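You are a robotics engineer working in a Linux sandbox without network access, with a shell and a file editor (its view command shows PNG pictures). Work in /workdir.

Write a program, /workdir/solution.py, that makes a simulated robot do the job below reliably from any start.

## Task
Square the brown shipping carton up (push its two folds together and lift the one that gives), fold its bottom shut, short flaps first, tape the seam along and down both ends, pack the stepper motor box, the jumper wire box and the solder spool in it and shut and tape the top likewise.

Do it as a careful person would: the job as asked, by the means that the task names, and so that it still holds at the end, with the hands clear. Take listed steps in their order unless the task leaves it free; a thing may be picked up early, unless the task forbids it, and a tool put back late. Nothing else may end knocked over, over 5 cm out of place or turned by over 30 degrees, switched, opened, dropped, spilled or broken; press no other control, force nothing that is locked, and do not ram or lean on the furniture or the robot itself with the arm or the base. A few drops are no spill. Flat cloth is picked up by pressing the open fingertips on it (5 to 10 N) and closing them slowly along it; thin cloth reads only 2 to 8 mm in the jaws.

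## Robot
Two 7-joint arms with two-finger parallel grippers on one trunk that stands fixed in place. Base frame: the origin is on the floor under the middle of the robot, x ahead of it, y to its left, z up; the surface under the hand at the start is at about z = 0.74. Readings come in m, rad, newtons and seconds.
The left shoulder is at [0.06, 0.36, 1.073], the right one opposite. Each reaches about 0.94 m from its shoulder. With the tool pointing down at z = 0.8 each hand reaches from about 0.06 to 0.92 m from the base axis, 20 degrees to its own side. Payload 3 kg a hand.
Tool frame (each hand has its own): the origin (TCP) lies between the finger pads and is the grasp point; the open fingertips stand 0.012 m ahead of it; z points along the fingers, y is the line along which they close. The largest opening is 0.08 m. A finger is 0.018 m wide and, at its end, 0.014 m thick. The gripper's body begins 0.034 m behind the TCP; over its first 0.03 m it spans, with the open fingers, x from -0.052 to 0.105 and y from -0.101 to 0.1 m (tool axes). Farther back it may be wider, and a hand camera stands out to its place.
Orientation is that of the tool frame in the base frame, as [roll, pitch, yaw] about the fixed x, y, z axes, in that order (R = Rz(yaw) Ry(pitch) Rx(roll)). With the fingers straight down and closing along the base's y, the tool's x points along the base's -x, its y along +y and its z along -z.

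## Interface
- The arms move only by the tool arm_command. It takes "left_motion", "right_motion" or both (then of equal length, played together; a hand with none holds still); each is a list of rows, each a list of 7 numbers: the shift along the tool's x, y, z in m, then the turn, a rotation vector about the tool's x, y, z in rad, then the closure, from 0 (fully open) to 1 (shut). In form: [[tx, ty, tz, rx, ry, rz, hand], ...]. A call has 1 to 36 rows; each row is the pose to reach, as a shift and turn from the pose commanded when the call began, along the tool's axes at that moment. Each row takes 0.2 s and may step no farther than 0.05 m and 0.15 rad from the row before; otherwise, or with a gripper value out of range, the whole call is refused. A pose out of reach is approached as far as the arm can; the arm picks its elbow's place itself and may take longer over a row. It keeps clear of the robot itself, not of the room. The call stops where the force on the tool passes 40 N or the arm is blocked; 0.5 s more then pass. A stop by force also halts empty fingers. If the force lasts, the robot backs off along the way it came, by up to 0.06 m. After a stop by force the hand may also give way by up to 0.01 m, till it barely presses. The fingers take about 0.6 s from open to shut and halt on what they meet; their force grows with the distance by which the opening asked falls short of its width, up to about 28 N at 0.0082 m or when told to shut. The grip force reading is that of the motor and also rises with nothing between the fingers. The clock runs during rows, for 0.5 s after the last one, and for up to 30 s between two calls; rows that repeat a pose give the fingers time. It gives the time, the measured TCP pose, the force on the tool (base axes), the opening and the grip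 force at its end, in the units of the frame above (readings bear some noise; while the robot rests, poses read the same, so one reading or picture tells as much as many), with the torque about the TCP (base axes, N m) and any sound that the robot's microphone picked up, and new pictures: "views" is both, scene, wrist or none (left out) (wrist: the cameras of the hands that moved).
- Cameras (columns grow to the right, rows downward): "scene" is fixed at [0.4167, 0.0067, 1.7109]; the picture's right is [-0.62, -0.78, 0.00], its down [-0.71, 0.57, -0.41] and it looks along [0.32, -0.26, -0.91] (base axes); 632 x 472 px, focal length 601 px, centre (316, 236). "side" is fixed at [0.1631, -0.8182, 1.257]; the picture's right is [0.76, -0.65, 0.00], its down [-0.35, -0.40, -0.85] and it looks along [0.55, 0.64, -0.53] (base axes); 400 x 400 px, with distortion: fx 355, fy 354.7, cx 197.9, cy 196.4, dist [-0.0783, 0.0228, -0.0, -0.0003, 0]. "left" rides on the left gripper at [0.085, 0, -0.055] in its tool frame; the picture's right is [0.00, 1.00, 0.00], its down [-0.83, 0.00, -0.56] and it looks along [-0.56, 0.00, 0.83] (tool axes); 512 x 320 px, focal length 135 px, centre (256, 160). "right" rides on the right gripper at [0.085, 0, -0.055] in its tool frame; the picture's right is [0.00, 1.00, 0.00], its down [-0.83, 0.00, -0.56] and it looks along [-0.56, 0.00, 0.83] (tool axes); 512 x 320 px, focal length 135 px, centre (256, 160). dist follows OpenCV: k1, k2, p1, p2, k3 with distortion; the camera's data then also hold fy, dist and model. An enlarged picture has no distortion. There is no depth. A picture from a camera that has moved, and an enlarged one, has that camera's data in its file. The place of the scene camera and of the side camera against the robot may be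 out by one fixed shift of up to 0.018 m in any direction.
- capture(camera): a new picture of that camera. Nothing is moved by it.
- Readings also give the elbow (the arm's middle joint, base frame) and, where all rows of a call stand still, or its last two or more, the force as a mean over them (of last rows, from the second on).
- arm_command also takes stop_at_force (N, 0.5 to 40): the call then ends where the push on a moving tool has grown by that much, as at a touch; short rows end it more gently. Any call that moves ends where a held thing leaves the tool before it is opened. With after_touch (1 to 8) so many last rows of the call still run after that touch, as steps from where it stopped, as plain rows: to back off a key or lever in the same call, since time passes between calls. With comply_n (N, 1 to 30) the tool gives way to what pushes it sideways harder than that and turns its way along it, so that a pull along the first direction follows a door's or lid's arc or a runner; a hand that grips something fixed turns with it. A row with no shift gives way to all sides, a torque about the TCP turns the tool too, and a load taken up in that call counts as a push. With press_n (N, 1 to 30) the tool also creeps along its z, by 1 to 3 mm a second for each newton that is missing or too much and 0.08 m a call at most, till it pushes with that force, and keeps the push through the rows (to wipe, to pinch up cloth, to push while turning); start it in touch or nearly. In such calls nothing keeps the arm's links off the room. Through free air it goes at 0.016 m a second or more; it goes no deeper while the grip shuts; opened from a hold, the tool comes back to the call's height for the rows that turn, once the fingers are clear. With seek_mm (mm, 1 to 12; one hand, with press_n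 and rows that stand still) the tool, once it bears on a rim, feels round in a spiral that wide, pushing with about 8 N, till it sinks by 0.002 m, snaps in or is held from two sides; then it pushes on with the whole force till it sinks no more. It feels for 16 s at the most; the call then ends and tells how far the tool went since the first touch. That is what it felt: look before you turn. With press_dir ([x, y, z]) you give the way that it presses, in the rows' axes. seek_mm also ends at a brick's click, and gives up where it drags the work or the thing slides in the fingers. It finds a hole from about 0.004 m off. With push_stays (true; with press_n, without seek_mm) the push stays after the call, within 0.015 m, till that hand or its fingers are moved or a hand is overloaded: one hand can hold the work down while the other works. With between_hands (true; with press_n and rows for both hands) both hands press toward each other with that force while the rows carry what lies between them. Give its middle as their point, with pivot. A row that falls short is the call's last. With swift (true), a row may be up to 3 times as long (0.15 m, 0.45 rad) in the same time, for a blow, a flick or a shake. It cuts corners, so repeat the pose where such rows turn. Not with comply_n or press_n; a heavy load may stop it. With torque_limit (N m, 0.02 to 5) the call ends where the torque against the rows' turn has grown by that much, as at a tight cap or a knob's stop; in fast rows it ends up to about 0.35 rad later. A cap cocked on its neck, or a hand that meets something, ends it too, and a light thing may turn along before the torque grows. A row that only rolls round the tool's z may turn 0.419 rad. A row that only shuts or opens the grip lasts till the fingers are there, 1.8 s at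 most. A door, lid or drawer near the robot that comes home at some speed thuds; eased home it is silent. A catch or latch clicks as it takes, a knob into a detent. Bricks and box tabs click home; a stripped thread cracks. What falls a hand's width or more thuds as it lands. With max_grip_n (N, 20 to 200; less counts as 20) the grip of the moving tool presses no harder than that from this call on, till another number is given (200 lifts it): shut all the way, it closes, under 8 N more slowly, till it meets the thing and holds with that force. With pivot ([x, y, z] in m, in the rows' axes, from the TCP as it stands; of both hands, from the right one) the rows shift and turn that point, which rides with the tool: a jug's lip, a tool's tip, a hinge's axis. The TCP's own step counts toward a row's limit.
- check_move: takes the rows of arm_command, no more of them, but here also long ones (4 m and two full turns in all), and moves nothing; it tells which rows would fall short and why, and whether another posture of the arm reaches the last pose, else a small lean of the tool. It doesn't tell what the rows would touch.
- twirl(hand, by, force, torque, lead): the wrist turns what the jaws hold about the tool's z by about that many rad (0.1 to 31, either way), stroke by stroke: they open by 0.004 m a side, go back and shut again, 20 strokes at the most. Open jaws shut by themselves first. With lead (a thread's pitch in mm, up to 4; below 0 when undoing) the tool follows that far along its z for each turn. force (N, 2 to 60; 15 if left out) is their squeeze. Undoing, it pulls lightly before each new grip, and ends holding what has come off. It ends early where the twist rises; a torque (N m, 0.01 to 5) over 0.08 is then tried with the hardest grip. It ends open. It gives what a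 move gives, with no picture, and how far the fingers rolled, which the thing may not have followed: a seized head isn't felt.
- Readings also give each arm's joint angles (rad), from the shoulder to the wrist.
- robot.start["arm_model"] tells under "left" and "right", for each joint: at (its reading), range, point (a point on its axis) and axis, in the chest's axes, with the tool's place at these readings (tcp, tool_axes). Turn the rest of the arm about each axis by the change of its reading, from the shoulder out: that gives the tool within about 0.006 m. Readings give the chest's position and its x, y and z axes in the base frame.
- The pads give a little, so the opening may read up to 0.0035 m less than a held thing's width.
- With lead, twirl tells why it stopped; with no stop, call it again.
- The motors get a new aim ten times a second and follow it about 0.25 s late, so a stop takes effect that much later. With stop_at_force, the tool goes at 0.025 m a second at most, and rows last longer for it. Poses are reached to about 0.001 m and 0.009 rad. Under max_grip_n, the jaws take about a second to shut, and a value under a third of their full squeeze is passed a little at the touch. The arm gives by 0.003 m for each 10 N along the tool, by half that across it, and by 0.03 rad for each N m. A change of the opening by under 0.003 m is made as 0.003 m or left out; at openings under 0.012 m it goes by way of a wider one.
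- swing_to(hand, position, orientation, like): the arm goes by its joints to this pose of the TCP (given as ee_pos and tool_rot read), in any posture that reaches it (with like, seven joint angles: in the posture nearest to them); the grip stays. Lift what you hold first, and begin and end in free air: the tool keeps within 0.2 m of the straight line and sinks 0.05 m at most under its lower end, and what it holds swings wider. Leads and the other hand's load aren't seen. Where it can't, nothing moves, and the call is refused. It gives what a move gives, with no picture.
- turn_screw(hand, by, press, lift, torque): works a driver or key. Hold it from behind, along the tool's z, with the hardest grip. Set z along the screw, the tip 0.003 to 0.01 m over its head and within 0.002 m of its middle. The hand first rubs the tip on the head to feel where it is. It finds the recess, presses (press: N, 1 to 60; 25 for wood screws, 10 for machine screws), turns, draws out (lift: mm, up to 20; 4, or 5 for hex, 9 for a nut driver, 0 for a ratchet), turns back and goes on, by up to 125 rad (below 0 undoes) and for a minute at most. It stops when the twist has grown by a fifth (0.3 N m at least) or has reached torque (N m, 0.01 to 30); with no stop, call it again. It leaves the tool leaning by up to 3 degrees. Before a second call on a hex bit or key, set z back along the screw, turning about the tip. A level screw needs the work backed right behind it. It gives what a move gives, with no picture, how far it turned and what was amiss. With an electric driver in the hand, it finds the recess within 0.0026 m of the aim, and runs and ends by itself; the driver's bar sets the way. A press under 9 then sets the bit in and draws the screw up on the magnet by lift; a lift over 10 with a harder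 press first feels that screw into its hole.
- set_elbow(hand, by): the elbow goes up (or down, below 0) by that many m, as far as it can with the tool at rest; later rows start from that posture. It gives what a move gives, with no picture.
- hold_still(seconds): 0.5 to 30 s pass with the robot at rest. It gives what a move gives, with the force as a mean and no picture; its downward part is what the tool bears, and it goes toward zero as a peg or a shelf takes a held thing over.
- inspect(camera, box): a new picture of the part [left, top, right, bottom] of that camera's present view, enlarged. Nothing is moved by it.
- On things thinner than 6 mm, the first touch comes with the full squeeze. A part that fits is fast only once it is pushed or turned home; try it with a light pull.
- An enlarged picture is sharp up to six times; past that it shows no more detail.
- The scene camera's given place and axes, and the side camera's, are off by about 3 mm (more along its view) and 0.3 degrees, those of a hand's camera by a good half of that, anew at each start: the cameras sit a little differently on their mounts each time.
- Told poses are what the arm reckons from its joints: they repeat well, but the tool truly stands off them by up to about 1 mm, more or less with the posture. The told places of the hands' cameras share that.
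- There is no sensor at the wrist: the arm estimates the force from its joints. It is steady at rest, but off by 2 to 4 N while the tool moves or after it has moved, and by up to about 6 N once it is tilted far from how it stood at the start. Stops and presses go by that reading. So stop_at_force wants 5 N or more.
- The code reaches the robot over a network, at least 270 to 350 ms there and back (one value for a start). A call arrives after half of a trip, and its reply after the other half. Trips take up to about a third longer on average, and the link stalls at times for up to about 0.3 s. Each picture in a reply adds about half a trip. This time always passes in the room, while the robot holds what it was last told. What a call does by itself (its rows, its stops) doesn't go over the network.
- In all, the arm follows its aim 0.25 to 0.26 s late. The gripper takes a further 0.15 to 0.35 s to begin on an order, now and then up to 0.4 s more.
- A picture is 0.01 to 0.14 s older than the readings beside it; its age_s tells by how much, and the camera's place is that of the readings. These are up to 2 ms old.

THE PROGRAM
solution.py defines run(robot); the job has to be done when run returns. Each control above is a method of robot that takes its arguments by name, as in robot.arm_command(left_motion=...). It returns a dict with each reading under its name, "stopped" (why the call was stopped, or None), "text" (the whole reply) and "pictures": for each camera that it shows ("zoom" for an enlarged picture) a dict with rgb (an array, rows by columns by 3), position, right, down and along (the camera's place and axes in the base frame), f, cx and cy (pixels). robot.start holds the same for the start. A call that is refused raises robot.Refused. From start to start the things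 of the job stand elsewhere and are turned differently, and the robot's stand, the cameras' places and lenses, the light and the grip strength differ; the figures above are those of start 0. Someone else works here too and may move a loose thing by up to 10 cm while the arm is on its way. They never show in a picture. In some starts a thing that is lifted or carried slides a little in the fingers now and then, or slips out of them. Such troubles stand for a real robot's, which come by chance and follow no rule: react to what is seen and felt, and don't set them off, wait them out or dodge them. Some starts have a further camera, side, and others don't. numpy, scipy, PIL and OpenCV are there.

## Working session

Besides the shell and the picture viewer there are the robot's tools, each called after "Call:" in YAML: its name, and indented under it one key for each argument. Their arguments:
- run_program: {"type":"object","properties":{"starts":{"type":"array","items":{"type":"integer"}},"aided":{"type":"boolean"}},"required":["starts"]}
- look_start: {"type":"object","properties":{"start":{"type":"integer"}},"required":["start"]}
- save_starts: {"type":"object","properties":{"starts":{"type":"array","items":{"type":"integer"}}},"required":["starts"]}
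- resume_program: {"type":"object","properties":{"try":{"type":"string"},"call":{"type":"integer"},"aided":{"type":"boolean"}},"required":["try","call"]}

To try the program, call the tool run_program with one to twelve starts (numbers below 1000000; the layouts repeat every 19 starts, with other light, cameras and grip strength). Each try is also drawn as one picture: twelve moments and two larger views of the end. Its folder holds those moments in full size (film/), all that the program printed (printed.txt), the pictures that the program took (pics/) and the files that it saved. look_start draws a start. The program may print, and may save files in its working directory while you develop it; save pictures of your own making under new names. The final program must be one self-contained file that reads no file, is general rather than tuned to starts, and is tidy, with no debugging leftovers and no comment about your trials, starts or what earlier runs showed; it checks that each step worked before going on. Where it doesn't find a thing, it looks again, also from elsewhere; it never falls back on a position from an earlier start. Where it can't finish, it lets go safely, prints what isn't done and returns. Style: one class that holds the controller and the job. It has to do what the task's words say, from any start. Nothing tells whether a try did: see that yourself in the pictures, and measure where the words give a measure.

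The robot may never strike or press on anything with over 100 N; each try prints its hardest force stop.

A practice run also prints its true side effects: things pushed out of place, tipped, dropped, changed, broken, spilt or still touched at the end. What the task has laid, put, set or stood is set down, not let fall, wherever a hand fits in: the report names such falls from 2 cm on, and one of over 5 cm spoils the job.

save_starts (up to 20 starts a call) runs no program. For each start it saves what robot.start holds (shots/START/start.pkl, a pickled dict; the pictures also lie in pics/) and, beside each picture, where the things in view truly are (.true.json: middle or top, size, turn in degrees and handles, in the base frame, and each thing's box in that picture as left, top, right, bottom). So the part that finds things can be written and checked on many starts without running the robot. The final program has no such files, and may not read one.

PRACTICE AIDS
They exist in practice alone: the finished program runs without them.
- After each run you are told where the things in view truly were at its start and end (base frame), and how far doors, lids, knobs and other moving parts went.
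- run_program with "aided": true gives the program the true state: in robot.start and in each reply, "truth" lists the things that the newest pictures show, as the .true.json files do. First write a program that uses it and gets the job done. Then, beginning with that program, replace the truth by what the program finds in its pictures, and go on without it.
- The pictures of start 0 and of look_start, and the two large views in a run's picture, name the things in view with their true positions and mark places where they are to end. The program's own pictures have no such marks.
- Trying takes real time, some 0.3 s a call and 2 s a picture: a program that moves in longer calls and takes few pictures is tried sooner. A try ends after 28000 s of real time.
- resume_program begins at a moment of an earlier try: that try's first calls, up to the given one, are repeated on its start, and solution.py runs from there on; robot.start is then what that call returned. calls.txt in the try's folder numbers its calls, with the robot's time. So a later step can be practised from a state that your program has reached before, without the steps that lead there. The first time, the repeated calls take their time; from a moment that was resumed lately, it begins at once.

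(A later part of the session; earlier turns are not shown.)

```bash
cd /workdir; wc -l src/*; cat src/0_head.py
```

```text
  193 src/0_head.py
  155 src/1_sight.py
  138 src/2_control.py
  167 src/3_vision.py
  315 src/4_steps.py
  174 src/5_items.py
  180 src/6_job.py
    4 src/7_run.txt
 1326 total
"""Square up a flat shipping carton, tape its bottom, pack three things in it and tape its top."""
from contextlib import suppress
from functools import cache, partial
from itertools import permutations, product

import cv2
import numpy as np
from scipy.optimize import minimize
from scipy.spatial.transform import Rotation

X, Y, Z = np.eye(3)
TABLE = 0.74
SIDES = {'left': 1, 'right': -1}
CAMERAS = ('scene', *SIDES)

# The carton, measured between the middles of its walls (m).
LENGTH, WIDTH, HEIGHT, FLAP, CARD = 0.223, 0.153, 0.101, 0.075, 0.003
FLAT_LENGTH, FLAT_WIDTH = 0.37, 0.25
RIM_BOTTOM_UP, RIM_UPRIGHT = TABLE + 0.177, TABLE + 0.103      # height of the long flaps' creases
SPREAD = -55.0                                                  # their angle when they have been bent outwards

# The tape gun lying on its plate: origin in the middle of its roll, x towards the roller.
GUN_GRIP, GUN_ROLLER, ROLLER_RADIUS = np.array([-0.075, -0.029, 0.0]), np.array([0.111, -0.0595, 0.0]), 0.012
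GUN_LEAN = -17.0                                                # of the hand, so that the handle's tail bears against it
GUN_RESTS = [(0, 0, 0.029), (90, 6, 0.06), (180, 0, 0.029),     # turn about the handle, pitch, height
             (270, -25, 0.054), (270, 0, 0.054), (270, 23, 0.054)]
CLEARING, GUN_YAW = np.array([0.6, -0.52, TABLE]), 5.0          # where there is room to turn the gun
GUN_WAY = np.array([0.55, -0.52, 0.97])
FAR_TAIL, NEAR_TAIL = 0.047, 0.038                              # the roller's ways on the end walls, which stop short of their middles

# The things to pack: size along the jaws, between them and upwards; the turn that leaves them alike.
JUMPER, SPOOL, STEPPER = 'jumper wire box', 'solder spool', 'stepper motor box'
GUN, FLAT, ON_END = 'tape gun', 'flat carton', 'carton on its end'
SIZES = {JUMPER: (0.105, 0.048, 0.030), SPOOL: (0.054, 0.054, 0.030), STEPPER: (0.050, 0.056, 0.048)}
SYMMETRY = {JUMPER: 180, SPOOL: 15, STEPPER: 90}
SURE = {JUMPER: 0.7, SPOOL: 0.45, STEPPER: 0.62, GUN: 0.6}         # the likeness from which a thing counts as seen
# They are stacked in the carton's middle, the only part that a hand can reach down into:
# place across the carton, height of what they stand on, lean of the hand.
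STACK = {JUMPER: (0.008, 0.0035, 25), SPOOL: (0.034, 0.0335, 27), STEPPER: (-0.027, 0.0335, 4)}
GRIP_DEPTH, CARRY_HEIGHT, LEANS = 0.006, TABLE + 0.245, (25, 15, 0, 35)
PARKING = {JUMPER: (0.78, 0.2), SPOOL: (0.68, 0.205), STEPPER: (0.74, 0.06)}

# The hand, and where both arms work well together.
TIP, FINGER_WIDTH, FINGER_THICKNESS, OPENING = 0.012, 0.018, 0.014, 0.08
HAND = np.array([(0, side * y, z, radius) for side in (1, -1) for y, z, radius in (     # as balls, in its own axes
    (0.047, 0.004, 0.01), (0.053, -0.016, 0.013), (0.088, -0.048, 0.015),
    (0.075, -0.062, 0.029), (0.045, -0.062, 0.029), (0.015, -0.062, 0.029))]
    + [(-0.038, 0, -0.06, 0.016), (0.087, 0.02, -0.055, 0.022), (0.087, -0.02, -0.055, 0.022)]
    + [(0, 0, z, 0.05) for z in (-0.12, -0.16, -0.2, -0.24)])
SHOULDER, UPPER_ARM, FOREARM, FOREARM_BULGE = np.array([0.06, 0.36, 1.073]), 0.326, 0.393, 0.075
WRIST, WRIST_OFFSET = 0.207, 0.088
STIFFNESS = 2700.0                                              # N per m that the arm gives
TURNING_PLACE, FLAT_PLACE = np.array([0.55, -0.15, TABLE]), np.array([0.555, -0.085, TABLE])
STATION, STATION_YAW = np.array([0.58, -0.04, TABLE]), 22.0
OPEN_CARTON = [(STATION, STATION_YAW, size) for size in ((0.23, 0.16, 0.177), (0.23, 0.28, 0.15))]
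BACKDROP_X, BACKDROP_Y = 0.8, 0.15                              # the instruction card leans beyond this corner
HOME = {'left': np.array([0.45, 0.25, 1.08]), 'right': np.array([0.45, -0.33, 1.08])}
LOOKOUTS = {'left': [(0.45, 0.25, 1.08), (0.62, 0.1, 1.1), (0.33, 0.36, 1.12)],
            'right': [(0.45, -0.33, 1.08), (0.5, -0.56, 1.05), (0.33, -0.42, 1.12)]}
POSTURE = {'left': [-0.1, -0.45, -0.1, 2.5, 0.0, 1.1, -0.2], 'right': [0.0, -0.5, 0.05, 2.5, 0.0, 1.1, 0.05]}


def unit(vector):
    return vector / np.linalg.norm(vector, axis=-1, keepdims=True)


def rot(axis, degrees):
    return cv2.Rodrigues(unit(axis) * np.radians(degrees))[0]


def sin(degrees):
    return np.sin(np.radians(degrees))


def cos(degrees):
    return np.cos(np.radians(degrees))


def wrap(degrees, period=360.0):
    """The same angle, within half a period of zero."""
    return (degrees + period / 2) % period - period / 2


def frame(z, x):
    """The tool's axes with the fingers along z and the camera towards x."""
    z = unit(z)
    x = unit(x - z * np.dot(x, z))
    return np.column_stack([x, np.cross(z, x), z])


def down(yaw, lean=0.0):
    """Fingers down; at yaw 0 the camera is on the robot's side. A lean raises the camera."""
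    return rot(Z, yaw) @ frame(-Z, -X) @ rot(Y, lean)


def touching(point, normal, axes, closure):
    """Where the TCP is when the foremost fingertip corner touches a face at this point."""
    half = OPENING * (1 - closure) / 2 + FINGER_THICKNESS
    x, y = -(axes.T @ normal)[:2]
    corner = [FINGER_WIDTH / 2 * np.clip(x / 0.1, -1, 1), half * np.clip(y / 0.1, -1, 1), TIP]
    return point - axes @ corner


def hand_yaw(hand, yaw):
    """The same yaw, counted within the range over which this wrist turns."""
    middle = -70 * SIDES[hand]
    return middle + wrap(yaw - middle)


def distance(points, box):
    """From points to a box that stands on the table: (place, yaw, (length, width, height))."""
    place, yaw, size = box
    outside = abs((points - place) @ rot(Z, yaw)) - np.array(size) * [0.5, 0.5, 1]
    return np.linalg.norm(np.maximum(outside, 0), axis=-1) + np.minimum(outside.max(axis=-1), 0)


def outline(name, places, yaw):
    """Points on the footprint of a thing at each of these places."""
    points = np.array(list(product((-0.5, 0, 0.5), (-0.5, 0, 0.5), [0]))) * SIZES[name]
    return places[..., None, :] + (points if name == SPOOL else points @ rot(Z, -yaw))


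def grip_height(name):
    return Z * (SIZES[name][2] - GRIP_DEPTH)


def hand_clearance(tcp, axes, boxes):
    balls = np.asarray(tcp)[..., None, :] + HAND[:, :3] @ axes.T
    return np.min([distance(balls, box) - HAND[:, 3] for box in boxes], axis=(0, -1))


def arm_in(hand, tcp, axes):
    """How far an arm with its elbow up is from being stretched, and points inside its forearm, which bulges on the inner side."""
    shoulder = elbow = SHOULDER * [1, SIDES[hand], 1]
    flange, raised, spans = tcp - axes[:, 2] * WRIST, Z + Y * SIDES[hand] * 0.3, []
    for _ in range(3):
        inward = unit((elbow - flange) @ axes[:, :2] @ axes[:, :2].T)
        wrist = flange + inward * WRIST_OFFSET
        way, span = unit(wrist - shoulder), np.linalg.norm(wrist - shoulder, axis=-1, keepdims=True)
        along = np.minimum((span ** 2 + UPPER_ARM ** 2 - FOREARM ** 2) / (2 * span), UPPER_ARM)
        elbow = shoulder + way * along + unit(raised - way * (way @ raised)[..., None]) * np.sqrt(UPPER_ARM ** 2 - along ** 2)
        spans.append(span[..., 0])
    bulge = np.cross(inward, axes[:, 2]) * SIDES[hand] * FOREARM_BULGE
    return UPPER_ARM + FOREARM - spans[0], np.array([wrist + (elbow - wrist) * part + aside for part in (0, 0.2) for aside in (0, bulge)])


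def ease(hand, tcp, yaw, lean, boxes, caution=1.0):
    """How much room and reach an arm has to spare in a pose, up to a comfortable amount; negative if none."""
    axes = down(yaw, lean)
    slack, forearm = arm_in(hand, tcp, axes)
    forearm = np.min([distance(forearm, box) for box in boxes], axis=(0, 1))
    balls = tcp[..., None, :] + HAND[:, :3] @ axes.T
    depth = np.where(balls[..., 1] - HAND[:, 3] < BACKDROP_Y, balls[..., 0] + HAND[:, 3] - (balls[..., 2] - TABLE) / 2, 0)
    free_to = np.maximum(BACKDROP_X, np.where(tcp[..., 1] < BACKDROP_Y + 0.02, tcp[..., 0] + 0.045, 0))
    winding = np.full_like(free_to, min((150 - abs(wrap(yaw + 70 * SIDES[hand]))) / 1000, 0.025))
    return np.minimum.reduce([slack - 0.008, forearm - 0.057, winding,
                              2 * hand_clearance(tcp, axes, boxes) - 0.004, (free_to - depth.max(axis=-1)) * caution])


@cache
def spots_to_pack_from(name, yaw):
    """The places beside the open carton where the left hand can take a thing up at this yaw."""
    places = block(np.arange(0.55, 0.865, 0.01), np.arange(-0.1, 0.215, 0.01), [TABLE])
    places = places[(places[:, 0] < BACKDROP_X - 0.025) | (places[:, 1] > BACKDROP_Y + 0.03)]
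    return places[ease('left', places + grip_height(name), yaw, STACK[name][2], OPEN_CARTON) > 0.004]


def flat_path(centre, angle):
    """The flat carton's poses on its way into place: drawn clear, turned, then pushed in."""
    turn = wrap(90 - angle)
    if abs(turn) < 8 and np.linalg.norm(centre - FLAT_PLACE) < 0.03:
        return [(centre, angle), (FLAT_PLACE, angle + turn)]
    turned = [(TURNING_PLACE, angle + np.clip(turn, -80, 80) * part) for part in np.linspace(0, 1, 13)]
    return ([(place, angle) for place in np.linspace(centre, TURNING_PLACE, 4)[:-1]] + turned
            + [(FLAT_PLACE, angle + turn)] * int(abs(turn) <= 80))


def gun_grip(place, yaw):
    return place + rot(Z, yaw) @ GUN_GRIP + Z * GUN_RESTS[0][2]


def gun_pose(centre, yaw, rim, along, height, tilt, aside=0.0):
    """The hand's pose that brings the hanging gun's roller to a point, given from the middle of the carton's top."""
    held = rot(Z, yaw) @ np.column_stack([-Z, X, -Y]) @ rot(Z, tilt)
    roller = centre + rot(Z, yaw) @ np.array([along, aside, rim - TABLE + CARD / 2 + height])
    return roller + held @ (GUN_GRIP - GUN_ROLLER), held @ down(0, GUN_LEAN)


def paced(speed, *pairs):
    """Waypoints of both hands, to be reached at this speed."""
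    return [[(*pose, None, None)[:3] + (speed,) for pose in pair] for pair in pairs]
```

```bash
cd /workdir; cat src/2_control.py
```

```text
class CartonPacker:
    """Controller and job. A waypoint is (position, axes, closure, speed); None or nothing keeps a part."""

    def __init__(self, robot):
        self.robot = robot
        self.reading = robot.start
        self.aim = {hand: self.pose(hand) for hand in SIDES}
        self.closure = {hand: 1 - self.gap(hand) / OPENING for hand in SIDES}
        self.loaded, self.heard = set(), ''
        self.cameras, self.views, self.screens = {}, [], ()
        self.sought = self.found = self.flat = self.lying = self.carton = self.gun = self.gun_home = self.taken = self.brought = self.taped = None
        self.items, self.flat_lane = {}, []

    # ------------------------------------------------------------------ controller

    def call(self, control, **arguments):
        reply = getattr(self.robot, control)(**arguments)
        if 'left_ee_pos' in reply:
            self.reading = reply
        self.heard += ''.join(line for line in reply['text'].split('\n') if line.startswith('heard'))
        return reply

    def pose(self, hand):
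        angles = self.reading[hand + '_tool_rot']
        return np.array(self.reading[hand + '_ee_pos']), Rotation.from_euler('xyz', angles).as_matrix()

    def gap(self, hand):
        return self.reading[hand + '_finger_gap']

    def force(self, hand):
        return np.array(self.reading[hand + '_force'])

    def rows(self, paths, speed, turn):
        """Cuts the hands' paths into rows of equal timing."""
        now = {hand: (*self.aim[hand], self.closure[hand]) for hand in paths}
        rows = {hand: [] for hand in paths}
        for index in range(max(map(len, paths.values()))):
            steps, goals = 1, {}
            for hand, path in paths.items():
                given = (*path[min(index, len(path) - 1)], None, None, None)
                goal = tuple(old if new is None else new for old, new in zip(now[hand], given))
                twist = Rotation.from_matrix(now[hand][1].T @ goal[1]).as_rotvec()
                length = np.linalg.norm(goal[0] - now[hand][0]) / min(0.2 * (given[3] or speed), 0.049)
                steps = max(steps, int(np.ceil(max(length, np.linalg.norm(twist) / min(0.2 * turn, 0.148)) - 0.001)))
                goals[hand] = goal, twist
            for hand, (goal, twist) in goals.items():
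                position, axes, _ = now[hand]
                for part in np.arange(1, steps + 1) / steps:
                    turned = axes @ Rotation.from_rotvec(twist * part).as_matrix()
                    rows[hand].append((position + (goal[0] - position) * part, turned, goal[2]))
                now[hand] = goal
        return rows

    def move(self, left=None, right=None, speed=0.24, turn=0.74, may_stop=False, **options):
        """Moves through waypoints. Tells whether it got there; a stop raises unless may_stop."""
        paths = {hand: path if isinstance(path, list) else [path]
                 for hand, path in (('left', left), ('right', right)) if path is not None}
        rows = self.rows(paths, speed, turn)
        for first in range(0, max(map(len, rows.values())), 36):
            motions = {}
            for hand in paths:
                origin, base = self.aim[hand]
                motions[hand + '_motion'] = [
                    np.r_[base.T @ (position - origin), Rotation.from_matrix(base.T @ axes).as_rotvec(),
                          np.clip(closure, 0, 1)].tolist() for position, axes, closure in rows[hand][first:first + 36]]
            reply = self.call('arm_command', **motions, **options)
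            trouble = reply['stopped'] or ('out of reach' in reply['text'] and 'a pose is out of reach')
            for hand in paths:
                position, axes, self.closure[hand] = rows[hand][first:first + 36][-1]
                self.aim[hand] = self.pose(hand) if trouble else (position, axes)
            if reply['stopped']:
                self.aim = {hand: self.pose(hand) for hand in SIDES}
            if trouble and may_stop:
                return False
            if trouble:
                raise RuntimeError(f'a move was cut short ({trouble})')
        return True

    def move_both(self, pairs, **options):
        return self.move([pair[0] for pair in pairs], [pair[1] for pair in pairs], **options)

    def move_hand(self, hand, path, **options):
        return self.move(**{hand: path}, **options)

    def shifted(self, hand, shift):
        return (self.aim[hand][0] + shift,)

    def seize(self, hand, force):
        self.move_hand(hand, [(None, None, 1)] * 2, max_grip_n=force)
        self.loaded.add(hand)

    def release(self, hand, closure):
        self.loaded.discard(hand)
        self.move_hand(hand, [(None, None, closure)] * 2)

    def holds(self, hand):
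        return hand in self.loaded and self.gap(hand) > 0.012

    def carry(self, hand, path):
        """Moves a hand that holds a thing, and makes sure that the thing comes along."""
        if self.holds(hand):
            self.move_hand(hand, path)
        if not self.holds(hand):
            raise RuntimeError('the thing is no longer in the fingers')

    def swing(self, hand, position, axes, like):
        angles = Rotation.from_matrix(axes).as_euler('xyz')
        reply = self.call('swing_to', hand=hand, position=position.tolist(), orientation=angles.tolist(), like=like)
        self.aim[hand] = position, axes
        if reply['stopped']:
            self.aim = {hand: self.pose(hand) for hand in SIDES}
            raise RuntimeError(f'a swing was cut short ({reply["stopped"]})')

    def go_home(self, *hands):
        """Takes hands that are in free air back beside the work, in the arms' usual posture."""
        hands = [hand for hand in hands or SIDES if np.linalg.norm(self.aim[hand][0] - HOME[hand]) > 0.005]
        if hands:
            self.move(**{hand: ((self.aim[hand][0] + HOME[hand]) / 2 * (X + Y) + max(self.aim[hand][0][2], 1.03) * Z, None, 0)
                         for hand in hands})
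        for hand in hands:
            self.swing(hand, HOME[hand], down(0), POSTURE[hand])

    def reach_in(self, hand, path):
        """Moves one hand while the other makes room for it."""
        self.move(**{name: path if name == hand else (HOME[name] + Y * side * 0.2,) for name, side in SIDES.items()})

    def yaw(self, hand):
        closing = self.aim[hand][1] @ Y
        return hand_yaw(hand, np.degrees(np.arctan2(-closing[0], closing[1])))

    def turning(self, hand, position, yaw, lean=0.0, first_lean=0.0, start=None):
        """Waypoints to a pose with the fingers down, turning the way that the wrist allows."""
        start, first, last = self.aim[hand][0] if start is None else start, self.yaw(hand), hand_yaw(hand, yaw)
        parts = np.linspace(0, 1, 2 + int(abs(last - first) / 60))[1:]
        return [(start + (position - start) * part, down(first + (last - first) * part, first_lean + (lean - first_lean) * part))
                for part in parts]
```

```bash
cd /workdir; cat src/4_steps.py
```

```text
    # ------------------------------------------------------------------ the flat carton

    def drag_flat(self, centre, goal):
        """Slides the flat carton to the goal under the right hand's open fingertips."""
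        press, end = centre + Z * 0.019, goal + Z * 0.019
        self.move(right=(press + Z * 0.15, down(0), 0))
        self.confirm()
        self.move(right=[(press + Z * 0.04,), (press + Z * 0.012, None, None, 0.07), (press, None, None, 0.015)])
        self.move(right=[(end,), (end + Z * 0.12,)], speed=0.12)

    def turn_flat(self, centre, angle):
        """Slides and turns the flat carton along its path under both hands' fingertips."""
        path = flat_path(centre, angle)
        middle = (path[0][1] + path[-1][1]) / 2

        def hands(place, turn, height):
            return [(place + rot(Z, turn - middle) @ Y * side * 0.1 + Z * height, down(turn - middle - side * 90), 0.7)
                    for side in SIDES.values()]

        self.move_both([hands(*path[0], 0.15), hands(*path[0], 0.09)])
        self.confirm()
        self.move_both(paced(0.1, hands(*path[0], 0.031)) + paced(0.015, hands(*path[0], 0.0195)))
        self.move_both([hands(*pose, 0.0195) for pose in path[1:]], speed=0.1)
        self.move_both([hands(*path[-1], 0.15)])

    def square_up(self, centre, angle, risen=0):
        """Pushes the two folds together, lifts the right one and bends the creases past square.

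        centre is that of the carton when flat, risen the angle by which its short walls stand already.
        """
        u = rot(Z, angle) @ X
        across = np.cross(Z, u)
        fixed = centre + u * FLAT_LENGTH / 2
        crease = fixed - u * 0.22
        upright = frame(-Z, u), frame(-Z, -u)

        def beside(clear, height):
            return [(centre + side * u * (FLAT_LENGTH / 2 + clear) + Z * height, axes, 0.3)
                    for side, axes in zip(SIDES.values(), upright)]

        def hands(wall, push=0.0):
            give = u * push / 2400
            tilt = rot(across, np.interp(wall, [20, 45], [0, 22]))
            room = max(0, 0.019 - 0.068 * cos(wall) / sin(wall)) + max(0, wall - 112) * 0.0012
            stop = fixed + u * (0.018 + room) - give + Z * 0.003 + tilt @ (Z * TIP - u * FINGER_WIDTH / 2)
            lean = rot(across, np.interp(wall, [55, 105], [0, 35]))
            fold = crease - u * (0.15 * cos(wall) + CARD * sin(wall)) + give + Z * (CARD + WIDTH * sin(wall))
            depth = np.interp(wall, [30, 80], [0.005, 0.017])
            return (stop, tilt @ upright[0]), (fold + lean @ (Z * (TIP - depth) - u * FINGER_WIDTH / 2), lean @ upright[1])

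        if risen:
            for clear, height in ((0.04, 0.15), (0.03, 0)):
                self.move_both([[(tcp + side * u * clear + Z * height, axes, 0.3)
                                 for side, (tcp, axes) in zip(SIDES.values(), hands(risen))]])
        else:
            self.move_both([beside(0.025, 0.15), beside(0.025, 0.08)])
            self.confirm()
            self.move_both([beside(0.025, 0.04)] + paced(0.05, beside(0.025, 0.015), beside(0.007, 0.015)))
            self.move_both([hands(2, 28)], speed=0.02)
            self.move_both([hands(wall, 28) for wall in range(3, 12)], speed=0.04)
        self.move_both([hands(wall, max(2, 28 * (12 / wall) ** 1.6)) for wall in range(min(max(12, risen), 60), 61, 2)], speed=0.05)
        self.move_both([hands(wall) for wall in (*range(63, 114, 3), *range(114, 135, 2))], speed=0.08)
        self.call('hold_still', seconds=2)
        self.move(right=[(hands(wall)[1][0] + Z * 0.0006 * (134 - wall),) for wall in range(134, 85, -4)], speed=0.1)
        self.move(left=self.shifted('left', u * 0.04 + Z * 0.2) + (upright[0],),
                  right=self.shifted('right', Z * 0.04 - u * 0.09) + (upright[1],))

    # ------------------------------------------------------------------ turning the carton

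    def roll_over(self, centre, yaw, half, hold, goal, last_yaw, swing, lean):
        """Takes the carton between both hands and rolls it a quarter turn away from the robot.

        half is half its size between the hands, hold the point pressed as seen from its centre,
        goal where that centre is set down and swing the height that it needs on the way.
        """
        def hands(middle, turn, roll, clear):
            axes = rot(Z, turn) @ rot(Y, roll)
            poses = []
            for side in SIDES.values():
                tool = frame(-side * Y * cos(lean) + X * sin(lean), -X)
                tcp = touching(hold + side * Y * (half + clear), side * Y, tool, 0.55)
                poses.append((middle + axes @ tcp, axes @ tool, 0.55))
            return poses

        high = [np.r_[point[:2], TABLE + swing] for point in (centre, goal)]
        self.move_both([hands(centre + Z * 0.1, yaw, 0, 0.07)])
        self.confirm()
        self.move_both([hands(centre, yaw, 0, 0.025)])
        free = self.force('left') - self.force('right')
        self.move_both([hands(centre, yaw, 0, -0.004)], speed=0.04)
        if (self.force('left') - self.force('right') - free) @ rot(Z, yaw) @ Y < 6:
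            raise RuntimeError('the carton is not between the hands')
        self.move_both([hands(high[0], yaw, 0, -0.004)], speed=0.1)
        self.move_both([hands(high[0] + (high[1] - high[0]) * part, yaw + (last_yaw - yaw) * part, 90 * part, -0.004)
                        for part in np.linspace(0, 1, 14)[1:]] + [hands(goal + Z * 0.012, last_yaw, 90, -0.004)], speed=0.15)
        self.move_both([hands(goal, last_yaw, 90, -0.004), hands(goal, last_yaw, 90, 0.006)], speed=0.03)
        self.move_both([hands(goal, last_yaw, 90, 0.04), hands(goal + Z * 0.1, last_yaw, 90, 0.07)])

    def swivel(self, centre, yaw, rim):
        """Lifts the carton by its short flaps, which holds it square, and turns it round to the station."""
        def hands(part, height, closure):
            turn, middle = yaw + (STATION_YAW - yaw) * part, centre + (STATION - centre) * part
            return [(middle + rot(Z, turn) @ (side * (X * LENGTH / 2 + Y * 0.012)) + Z * (rim - TABLE + height),
                     down(turn - side * 90, -5), closure) for side in SIDES.values()]

        self.move(**{hand: self.turning(hand, pose[0], yaw - SIDES[hand] * 90, -5) for hand, pose in zip(SIDES, hands(0, 0.14, 0))})
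        self.confirm()
        self.move_both([hands(0, 0.1, 0.4), hands(0, 0.056, 0.4)], speed=0.12)
        self.move_both([hands(0, 0.056, 1)] * 2, max_grip_n=20)
        self.move_both([hands(part, 0.066, 1) for part in np.linspace(0, 1, 12)], speed=0.1)
        self.move_both([hands(1, 0.056, 1)], speed=0.03)
        self.move_both([hands(1, 0.056, 0.6)] * 4 + [hands(1, 0.14, 0.6)])

    # ------------------------------------------------------------------ flaps

    def fold_short_flaps(self, centre, yaw, rim):
        """Pushes both short flaps in, and so far down that they stay level.

        The open hands straddle the end walls, askew so as to fit between the long flaps. Their inner fingers do the work.
        """
        def hands(inward, height, lean=5):
            poses = []
            for side in SIDES.values():
                tool = rot(Z, yaw) @ rot(Y, side * lean) @ rot(X, -side * 10) @ down(-32 - side * 90)
                pad = np.array([side * (LENGTH / 2 - inward), 0, rim - TABLE - CARD + height])
                poses.append((centre + rot(Z, yaw) @ pad - tool @ (Z * TIP - Y * OPENING / 2), tool, 0))
            return poses

        self.move(**{hand: self.turning(hand, pose[0], yaw - 32 - SIDES[hand] * 90, -10) + [pose]
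                     for hand, pose in zip(SIDES, hands(-0.04, 0.11, -10))})
        self.confirm()
        self.move_both([hands(-0.04, 0.05, -6)], speed=0.12)
        self.move_both([hands(-0.02, 0.05, -3), hands(0.005, 0.045, 0), hands(0.03, 0.033), hands(0.035, 0)], speed=0.06)
        self.move_both([hands(0.033, -0.02), hands(0.025, -0.031), hands(0.017, -0.035)], speed=0.03)
        self.call('hold_still', seconds=5)
        self.move_both([hands(0.033, -0.02), hands(0.03, 0.02), hands(0.015, 0.12)], speed=0.15)

    def on_long_flaps(self, centre, yaw, rim, angle, reach, tool, face, push=0.0, closure=0.0):
        """Both hands on the outer (face 1) or inner (face -1) faces of the long flaps."""
        axes = rot(Z, yaw)
        poses = []
        for side in SIDES.values():
            along = Z * cos(angle) - side * Y * sin(angle)
            normal = face * (side * Y * cos(angle) + Z * sin(angle))
            point = side * Y * WIDTH / 2 + Z * (rim - TABLE) + along * reach + normal * (CARD / 2 - push / STIFFNESS)
            poses.append((centre + axes @ touching(point, normal, tool(side), closure), axes @ tool(side), closure))
        return poses

    def spread_long_flaps(self, centre, yaw, rim):
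        """Bends both long flaps outwards, so that a hand fits into the carton."""
        def hands(angle, reach=0.06, push=0.0):
            return self.on_long_flaps(centre, yaw, rim, angle, reach, lambda side: down(-side * 90, -20), -1, push)

        self.move_both([hands(9, 0.14)])
        self.confirm()
        self.move_both([hands(17, 0.058)])
        self.move_both([hands(angle, 0.056, 5) for angle in range(0, -111, -10)], speed=0.08)
        self.move_both([hands(-70), hands(-35), hands(-25, 0.14)], speed=0.15)

    def fold_long_flaps(self, centre, yaw, rim, first):
        """Pushes both long flaps from the angle first until they lie shut."""
        def hands(angle, push=0.0):
            pitch = np.interp(angle, [60, 90], [60, 55])
            reach = np.interp(angle, [0, 30, 60, 90], [0.06, 0.055, 0.045, 0.04])
            return self.on_long_flaps(centre, yaw, rim, angle, reach, lambda side: down(side * 90, pitch), 1, push)

        self.move_both([[(p + Z * 0.1, axes, closure) for p, axes, closure in hands(first, -130)]])
        self.confirm()
        self.move_both([hands(first, -70)])
        self.move_both([hands(angle, 3) for angle in np.linspace(first, 30, 10)], speed=0.07)
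        self.move_both([hands(angle, 8) for angle in range(40, 91, 10)], speed=0.06)
        self.move_both([hands(90, -130), [(p + Z * 0.1,) for p, _, _ in hands(10, -130)]], speed=0.15)

    def hold_flaps_shut(self, centre, yaw, rim):
        """The left hand presses both long flaps shut at the carton's near end."""
        axes = down(yaw, -8)
        tcp = touching(centre + rot(Z, yaw) @ X * -0.09 + Z * (rim - TABLE + CARD / 2), Z, axes, 0)
        self.move(left=(tcp + Z * 0.11, axes, 0))
        self.confirm()
        self.move(left=(tcp + Z * 0.055,))
        self.move(left=[(tcp + Z * height, None, closure) for height, closure in (
            (0.042, 0.15), (0.032, 0.3), (0.02, 0.4), (-0.005, 0.45))], speed=0.035)

    # ------------------------------------------------------------------ tape

    def slide_gun(self, place, goals, yaw, lean):
        """Presses the right hand's fingertips on the side of the gun's roll and draws it along the goals."""
        press = touching(Z * 0.052, Z, down(yaw, lean), 0.55)
        self.move(right=self.turning('right', place + press + Z * 0.2, yaw, lean) + [(place + press + Z * 0.08, None, 0.55)])
        place = place + self.confirm(['right'], 0.02)
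        self.move(right=[(place + press + Z * 0.015, None, None, 0.08), (place + press, None, None, 0.015)])
        self.move(right=[(goal + press,) for goal in goals], speed=0.08)
        self.move(right=self.shifted('right', Z * 0.15))
        self.gun = goals[-1], self.gun[1]

    def steer_gun(self, place, yaw):
        """Grips the handle of the gun that lies on its plate, and turns it on the table."""
        backwards = 0 if -80 < yaw < 180 else 180
        turns = np.linspace(hand_yaw('right', yaw + backwards), GUN_YAW + backwards, 13)
        self.move(right=self.turning('right', gun_grip(place, yaw) + Z * 0.13, turns[0]))
        place = place + self.confirm(['right'], 0.02)
        self.move(right=[(gun_grip(place, yaw) + Z * 0.04, None, 0.2), (gun_grip(place, yaw), None, None, 0.06)])
        self.move(right=[(None, None, 1)] * 2, max_grip_n=20)
        self.move(right=[(gun_grip(place, turn - backwards), down(turn)) for turn in turns], turn=0.5)
        self.release('right', 0.2)
        self.move(right=self.shifted('right', Z * 0.12))
        self.gun = place, GUN_YAW

    def topple_gun(self, place, yaw, turn):
        """Pinches the roll of the gun that stands on edge, draws it into the open and lays it over onto its plate."""
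        def hand(angle, height=0.108):
            tilt = rot(np.cross(Z, plate), angle)
            return CLEARING + plate * 0.029 + tilt @ (Z * height - plate * 0.029), tilt @ down(GUN_YAW)

        first = 30 + wrap(yaw - 30, 180)
        plate = rot(Z, yaw - first + GUN_YAW + turn) @ X
        self.move(right=self.turning('right', place + Z * 0.26, first))
        place = place + self.confirm(['right'], 0.02)
        self.move(right=[(place + Z * 0.16,), (place + Z * 0.108, None, None, 0.06)])
        self.move(right=[(None, None, 1)] * 2, max_grip_n=20)
        self.move(right=[hand(angle) for angle in range(0, 46, 9)], speed=0.07, turn=0.5)
        self.release('right', 0)
        self.move(right=[hand(45, 0.17) + (None, 0.06), hand(0, 0.23)])
        self.gun = CLEARING + plate * 0.08, yaw - first + GUN_YAW

    def flip_gun(self, place, yaw):
        """Hangs the gun that lies plate up from its tail, and lays it down the other way, trailing its nose."""
        def hand(along, height, lean=0.0):
            return CLEARING + rot(Z, GUN_YAW) @ X * way * along + Z * height, down(GUN_YAW, -way * lean)

        tail = place + rot(Z, yaw) @ np.array([-0.167, 0.029, 0.029])
        first = 30 + wrap(yaw - 30, 180)
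        way = -round(cos(yaw - first))
        self.move(right=self.turning('right', tail + Z * 0.2, first))
        tail = tail + self.confirm(['right'], 0.02)
        self.move(right=[(tail + Z * 0.04, None, 0.2), (tail, None, None, 0.06)])
        self.move(right=[(None, None, 1)] * 2, max_grip_n=20)
        self.move(right=[((tail + place) / 2 + Z * 0.2,), (place + Z * 0.32,), hand(0.05, 0.32)], speed=0.1, turn=0.5)
        self.move(right=[(None, None, 1)] * 2, max_grip_n=200)
        self.move(right=[hand(0.05, 0.32, 28), hand(0.05, 0.283, 28), hand(-0.05, 0.245, 20), hand(-0.14, 0.15),
                         hand(-0.173, 0.045), hand(-0.175, 0.029) + (None, 0.03)], speed=0.08, turn=0.4)
        self.release('right', 0.2)
        self.move(right=self.shifted('right', Z * 0.15))
        self.gun = CLEARING, GUN_YAW + 90 - 90 * way

    def take_gun(self):
        """Looks at the gun from close by, grips its handle and lifts it."""
        above = gun_grip(*self.gun) + Z * 0.13
        self.move(right=(above, down(self.gun[1]), 0))
        place, yaw, turn = self.find_gun(['right'])
        grip = gun_grip(place, yaw)
        if turn or np.linalg.norm(grip + Z * 0.13 - self.aim['right'][0]) > 0.02:
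            raise RuntimeError('the tape gun has been moved')
        self.gun_home = self.gun_home or self.gun
        self.move(right=[(grip + Z * 0.03, down(yaw, GUN_LEAN), 0.2), (grip + Z * 0.008, None, None, 0.06), (grip, None, None, 0.02)])
        self.seize('right', 200)
        self.carry('right', [(grip + Z * 0.02, None, None, 0.05), (grip + Z * 0.07, None, None, 0.12)])

    def put_gun_back(self):
        grip, axes = gun_grip(*self.gun_home), down(self.gun_home[1], GUN_LEAN)
        hanging = [(GUN_WAY,), (GUN_WAY, axes)] * bool(self.aim['right'][1][2, 2] > -0.9)
        self.carry('right', hanging + [(grip + Z * 0.07, axes), (grip + Z * 0.015, None, None, 0.06), (grip, None, None, 0.025)])
        self.release('right', 0.2)
        self.move(right=self.shifted('right', Z * 0.12))
        self.gun = self.gun_home

    def run_tape(self, centre, yaw, rim):
        """Rolls tape up the far wall, along the seam and down the near wall, and cuts it there.

        The seam counts as taped if the tape was heard to run all the way in one piece.
        """
        axes = rot(Z, yaw)
        top = centre + Z * (rim - TABLE + CARD / 2)
        end, radius, sag = (LENGTH + CARD) / 2, ROLLER_RADIUS, 0.0

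        def gun(along, height, tilt, aside=0.0):
            return gun_pose(centre, yaw, rim, along, height + sag, tilt, aside)

        def roll(*poses, speed=0.03):
            self.heard = ''
            self.move(right=[gun(*pose) for pose in poses], speed=speed)
            return self.heard

        self.carry('right', [(GUN_WAY,), (GUN_WAY, gun(0, 0, 0)[1])])
        self.carry('right', [gun(0.05, 0.03, 0, -0.2), gun(end + 0.035, 0.03, 0) + (None, 0.12), gun(end + 0.03, -FAR_TAIL, 0)])
        weight = self.force('right')[2]
        for out in (0.002, -0.001, -0.004):
            if 'rip' in roll((end + out, -FAR_TAIL, 0), (end + out, -0.03, 3)):
                break
            roll((end + 0.025, -0.03, 3), (end + 0.025, -FAR_TAIL, 0), speed=0.06)
        else:
            raise RuntimeError('the tape does not take hold')
        sounds = [roll((end + out, -0.015, 6), (end + 0.002, 0.004, 14), (end, radius, 18),
                       (end - 0.022, radius, 20), (end - 0.022, radius - 0.002, 20))]
        sag = np.clip((self.force('right')[2] - weight - 7) / STIFFNESS, -0.003, 0.004)
        self.move(right=gun(end - 0.022, radius - 0.002, 20), speed=0.02)
        steady = axes @ down(-90, -35)
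        edge = touching(top + axes @ np.array([0.02, WIDTH / 2 - 0.015, 0]), Z, steady, 0)
        self.move(left=[self.shifted('left', Z * 0.04 - axes @ X * 0.02), (top + axes @ np.array([-0.1, 0.14, 0.08]),),
                        (edge + axes @ Y * 0.06 + Z * 0.05, steady, 0), (edge + Z * 0.012,)])
        self.move(left=(edge - Z * 0.006,), speed=0.03)
        sounds.append(roll((0.03, 0.008, 28), (0.04 - end, 0.007, 42), (-end, 0.007, 58), speed=0.07))
        sounds.append(roll(*((-end - out, height, tilt) for out, height, tilt in (
            (0.008, 0.006, 58), (0.016, 0.001, 60), (0.016, -0.004, 62), (0.003, -0.009, 65), (0.002, -0.028, 65)))))
        roll((-end - 0.002, -NEAR_TAIL, 65))
        for out, tilt in ((0.006, 38), (0.004, 30), (0.002, 22)):
            self.heard = ''
            self.move(right=gun(-end - out, -NEAR_TAIL, tilt), turn=0.3)
            if 'snap' in self.heard:
                break
        if all('rip' in sound and 'snap' not in sound for sound in sounds):
            self.taped = rim
        self.move(right=[gun(-end - 0.04, -NEAR_TAIL, tilt) + (None, 0.06), gun(-end - 0.04, 0.03, 30), gun(-0.05, 0.05, 0, -0.25)])
        self.move(left=[(edge + Z * 0.02,), (edge + axes @ Y * 0.06 + Z * 0.1,)])
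```

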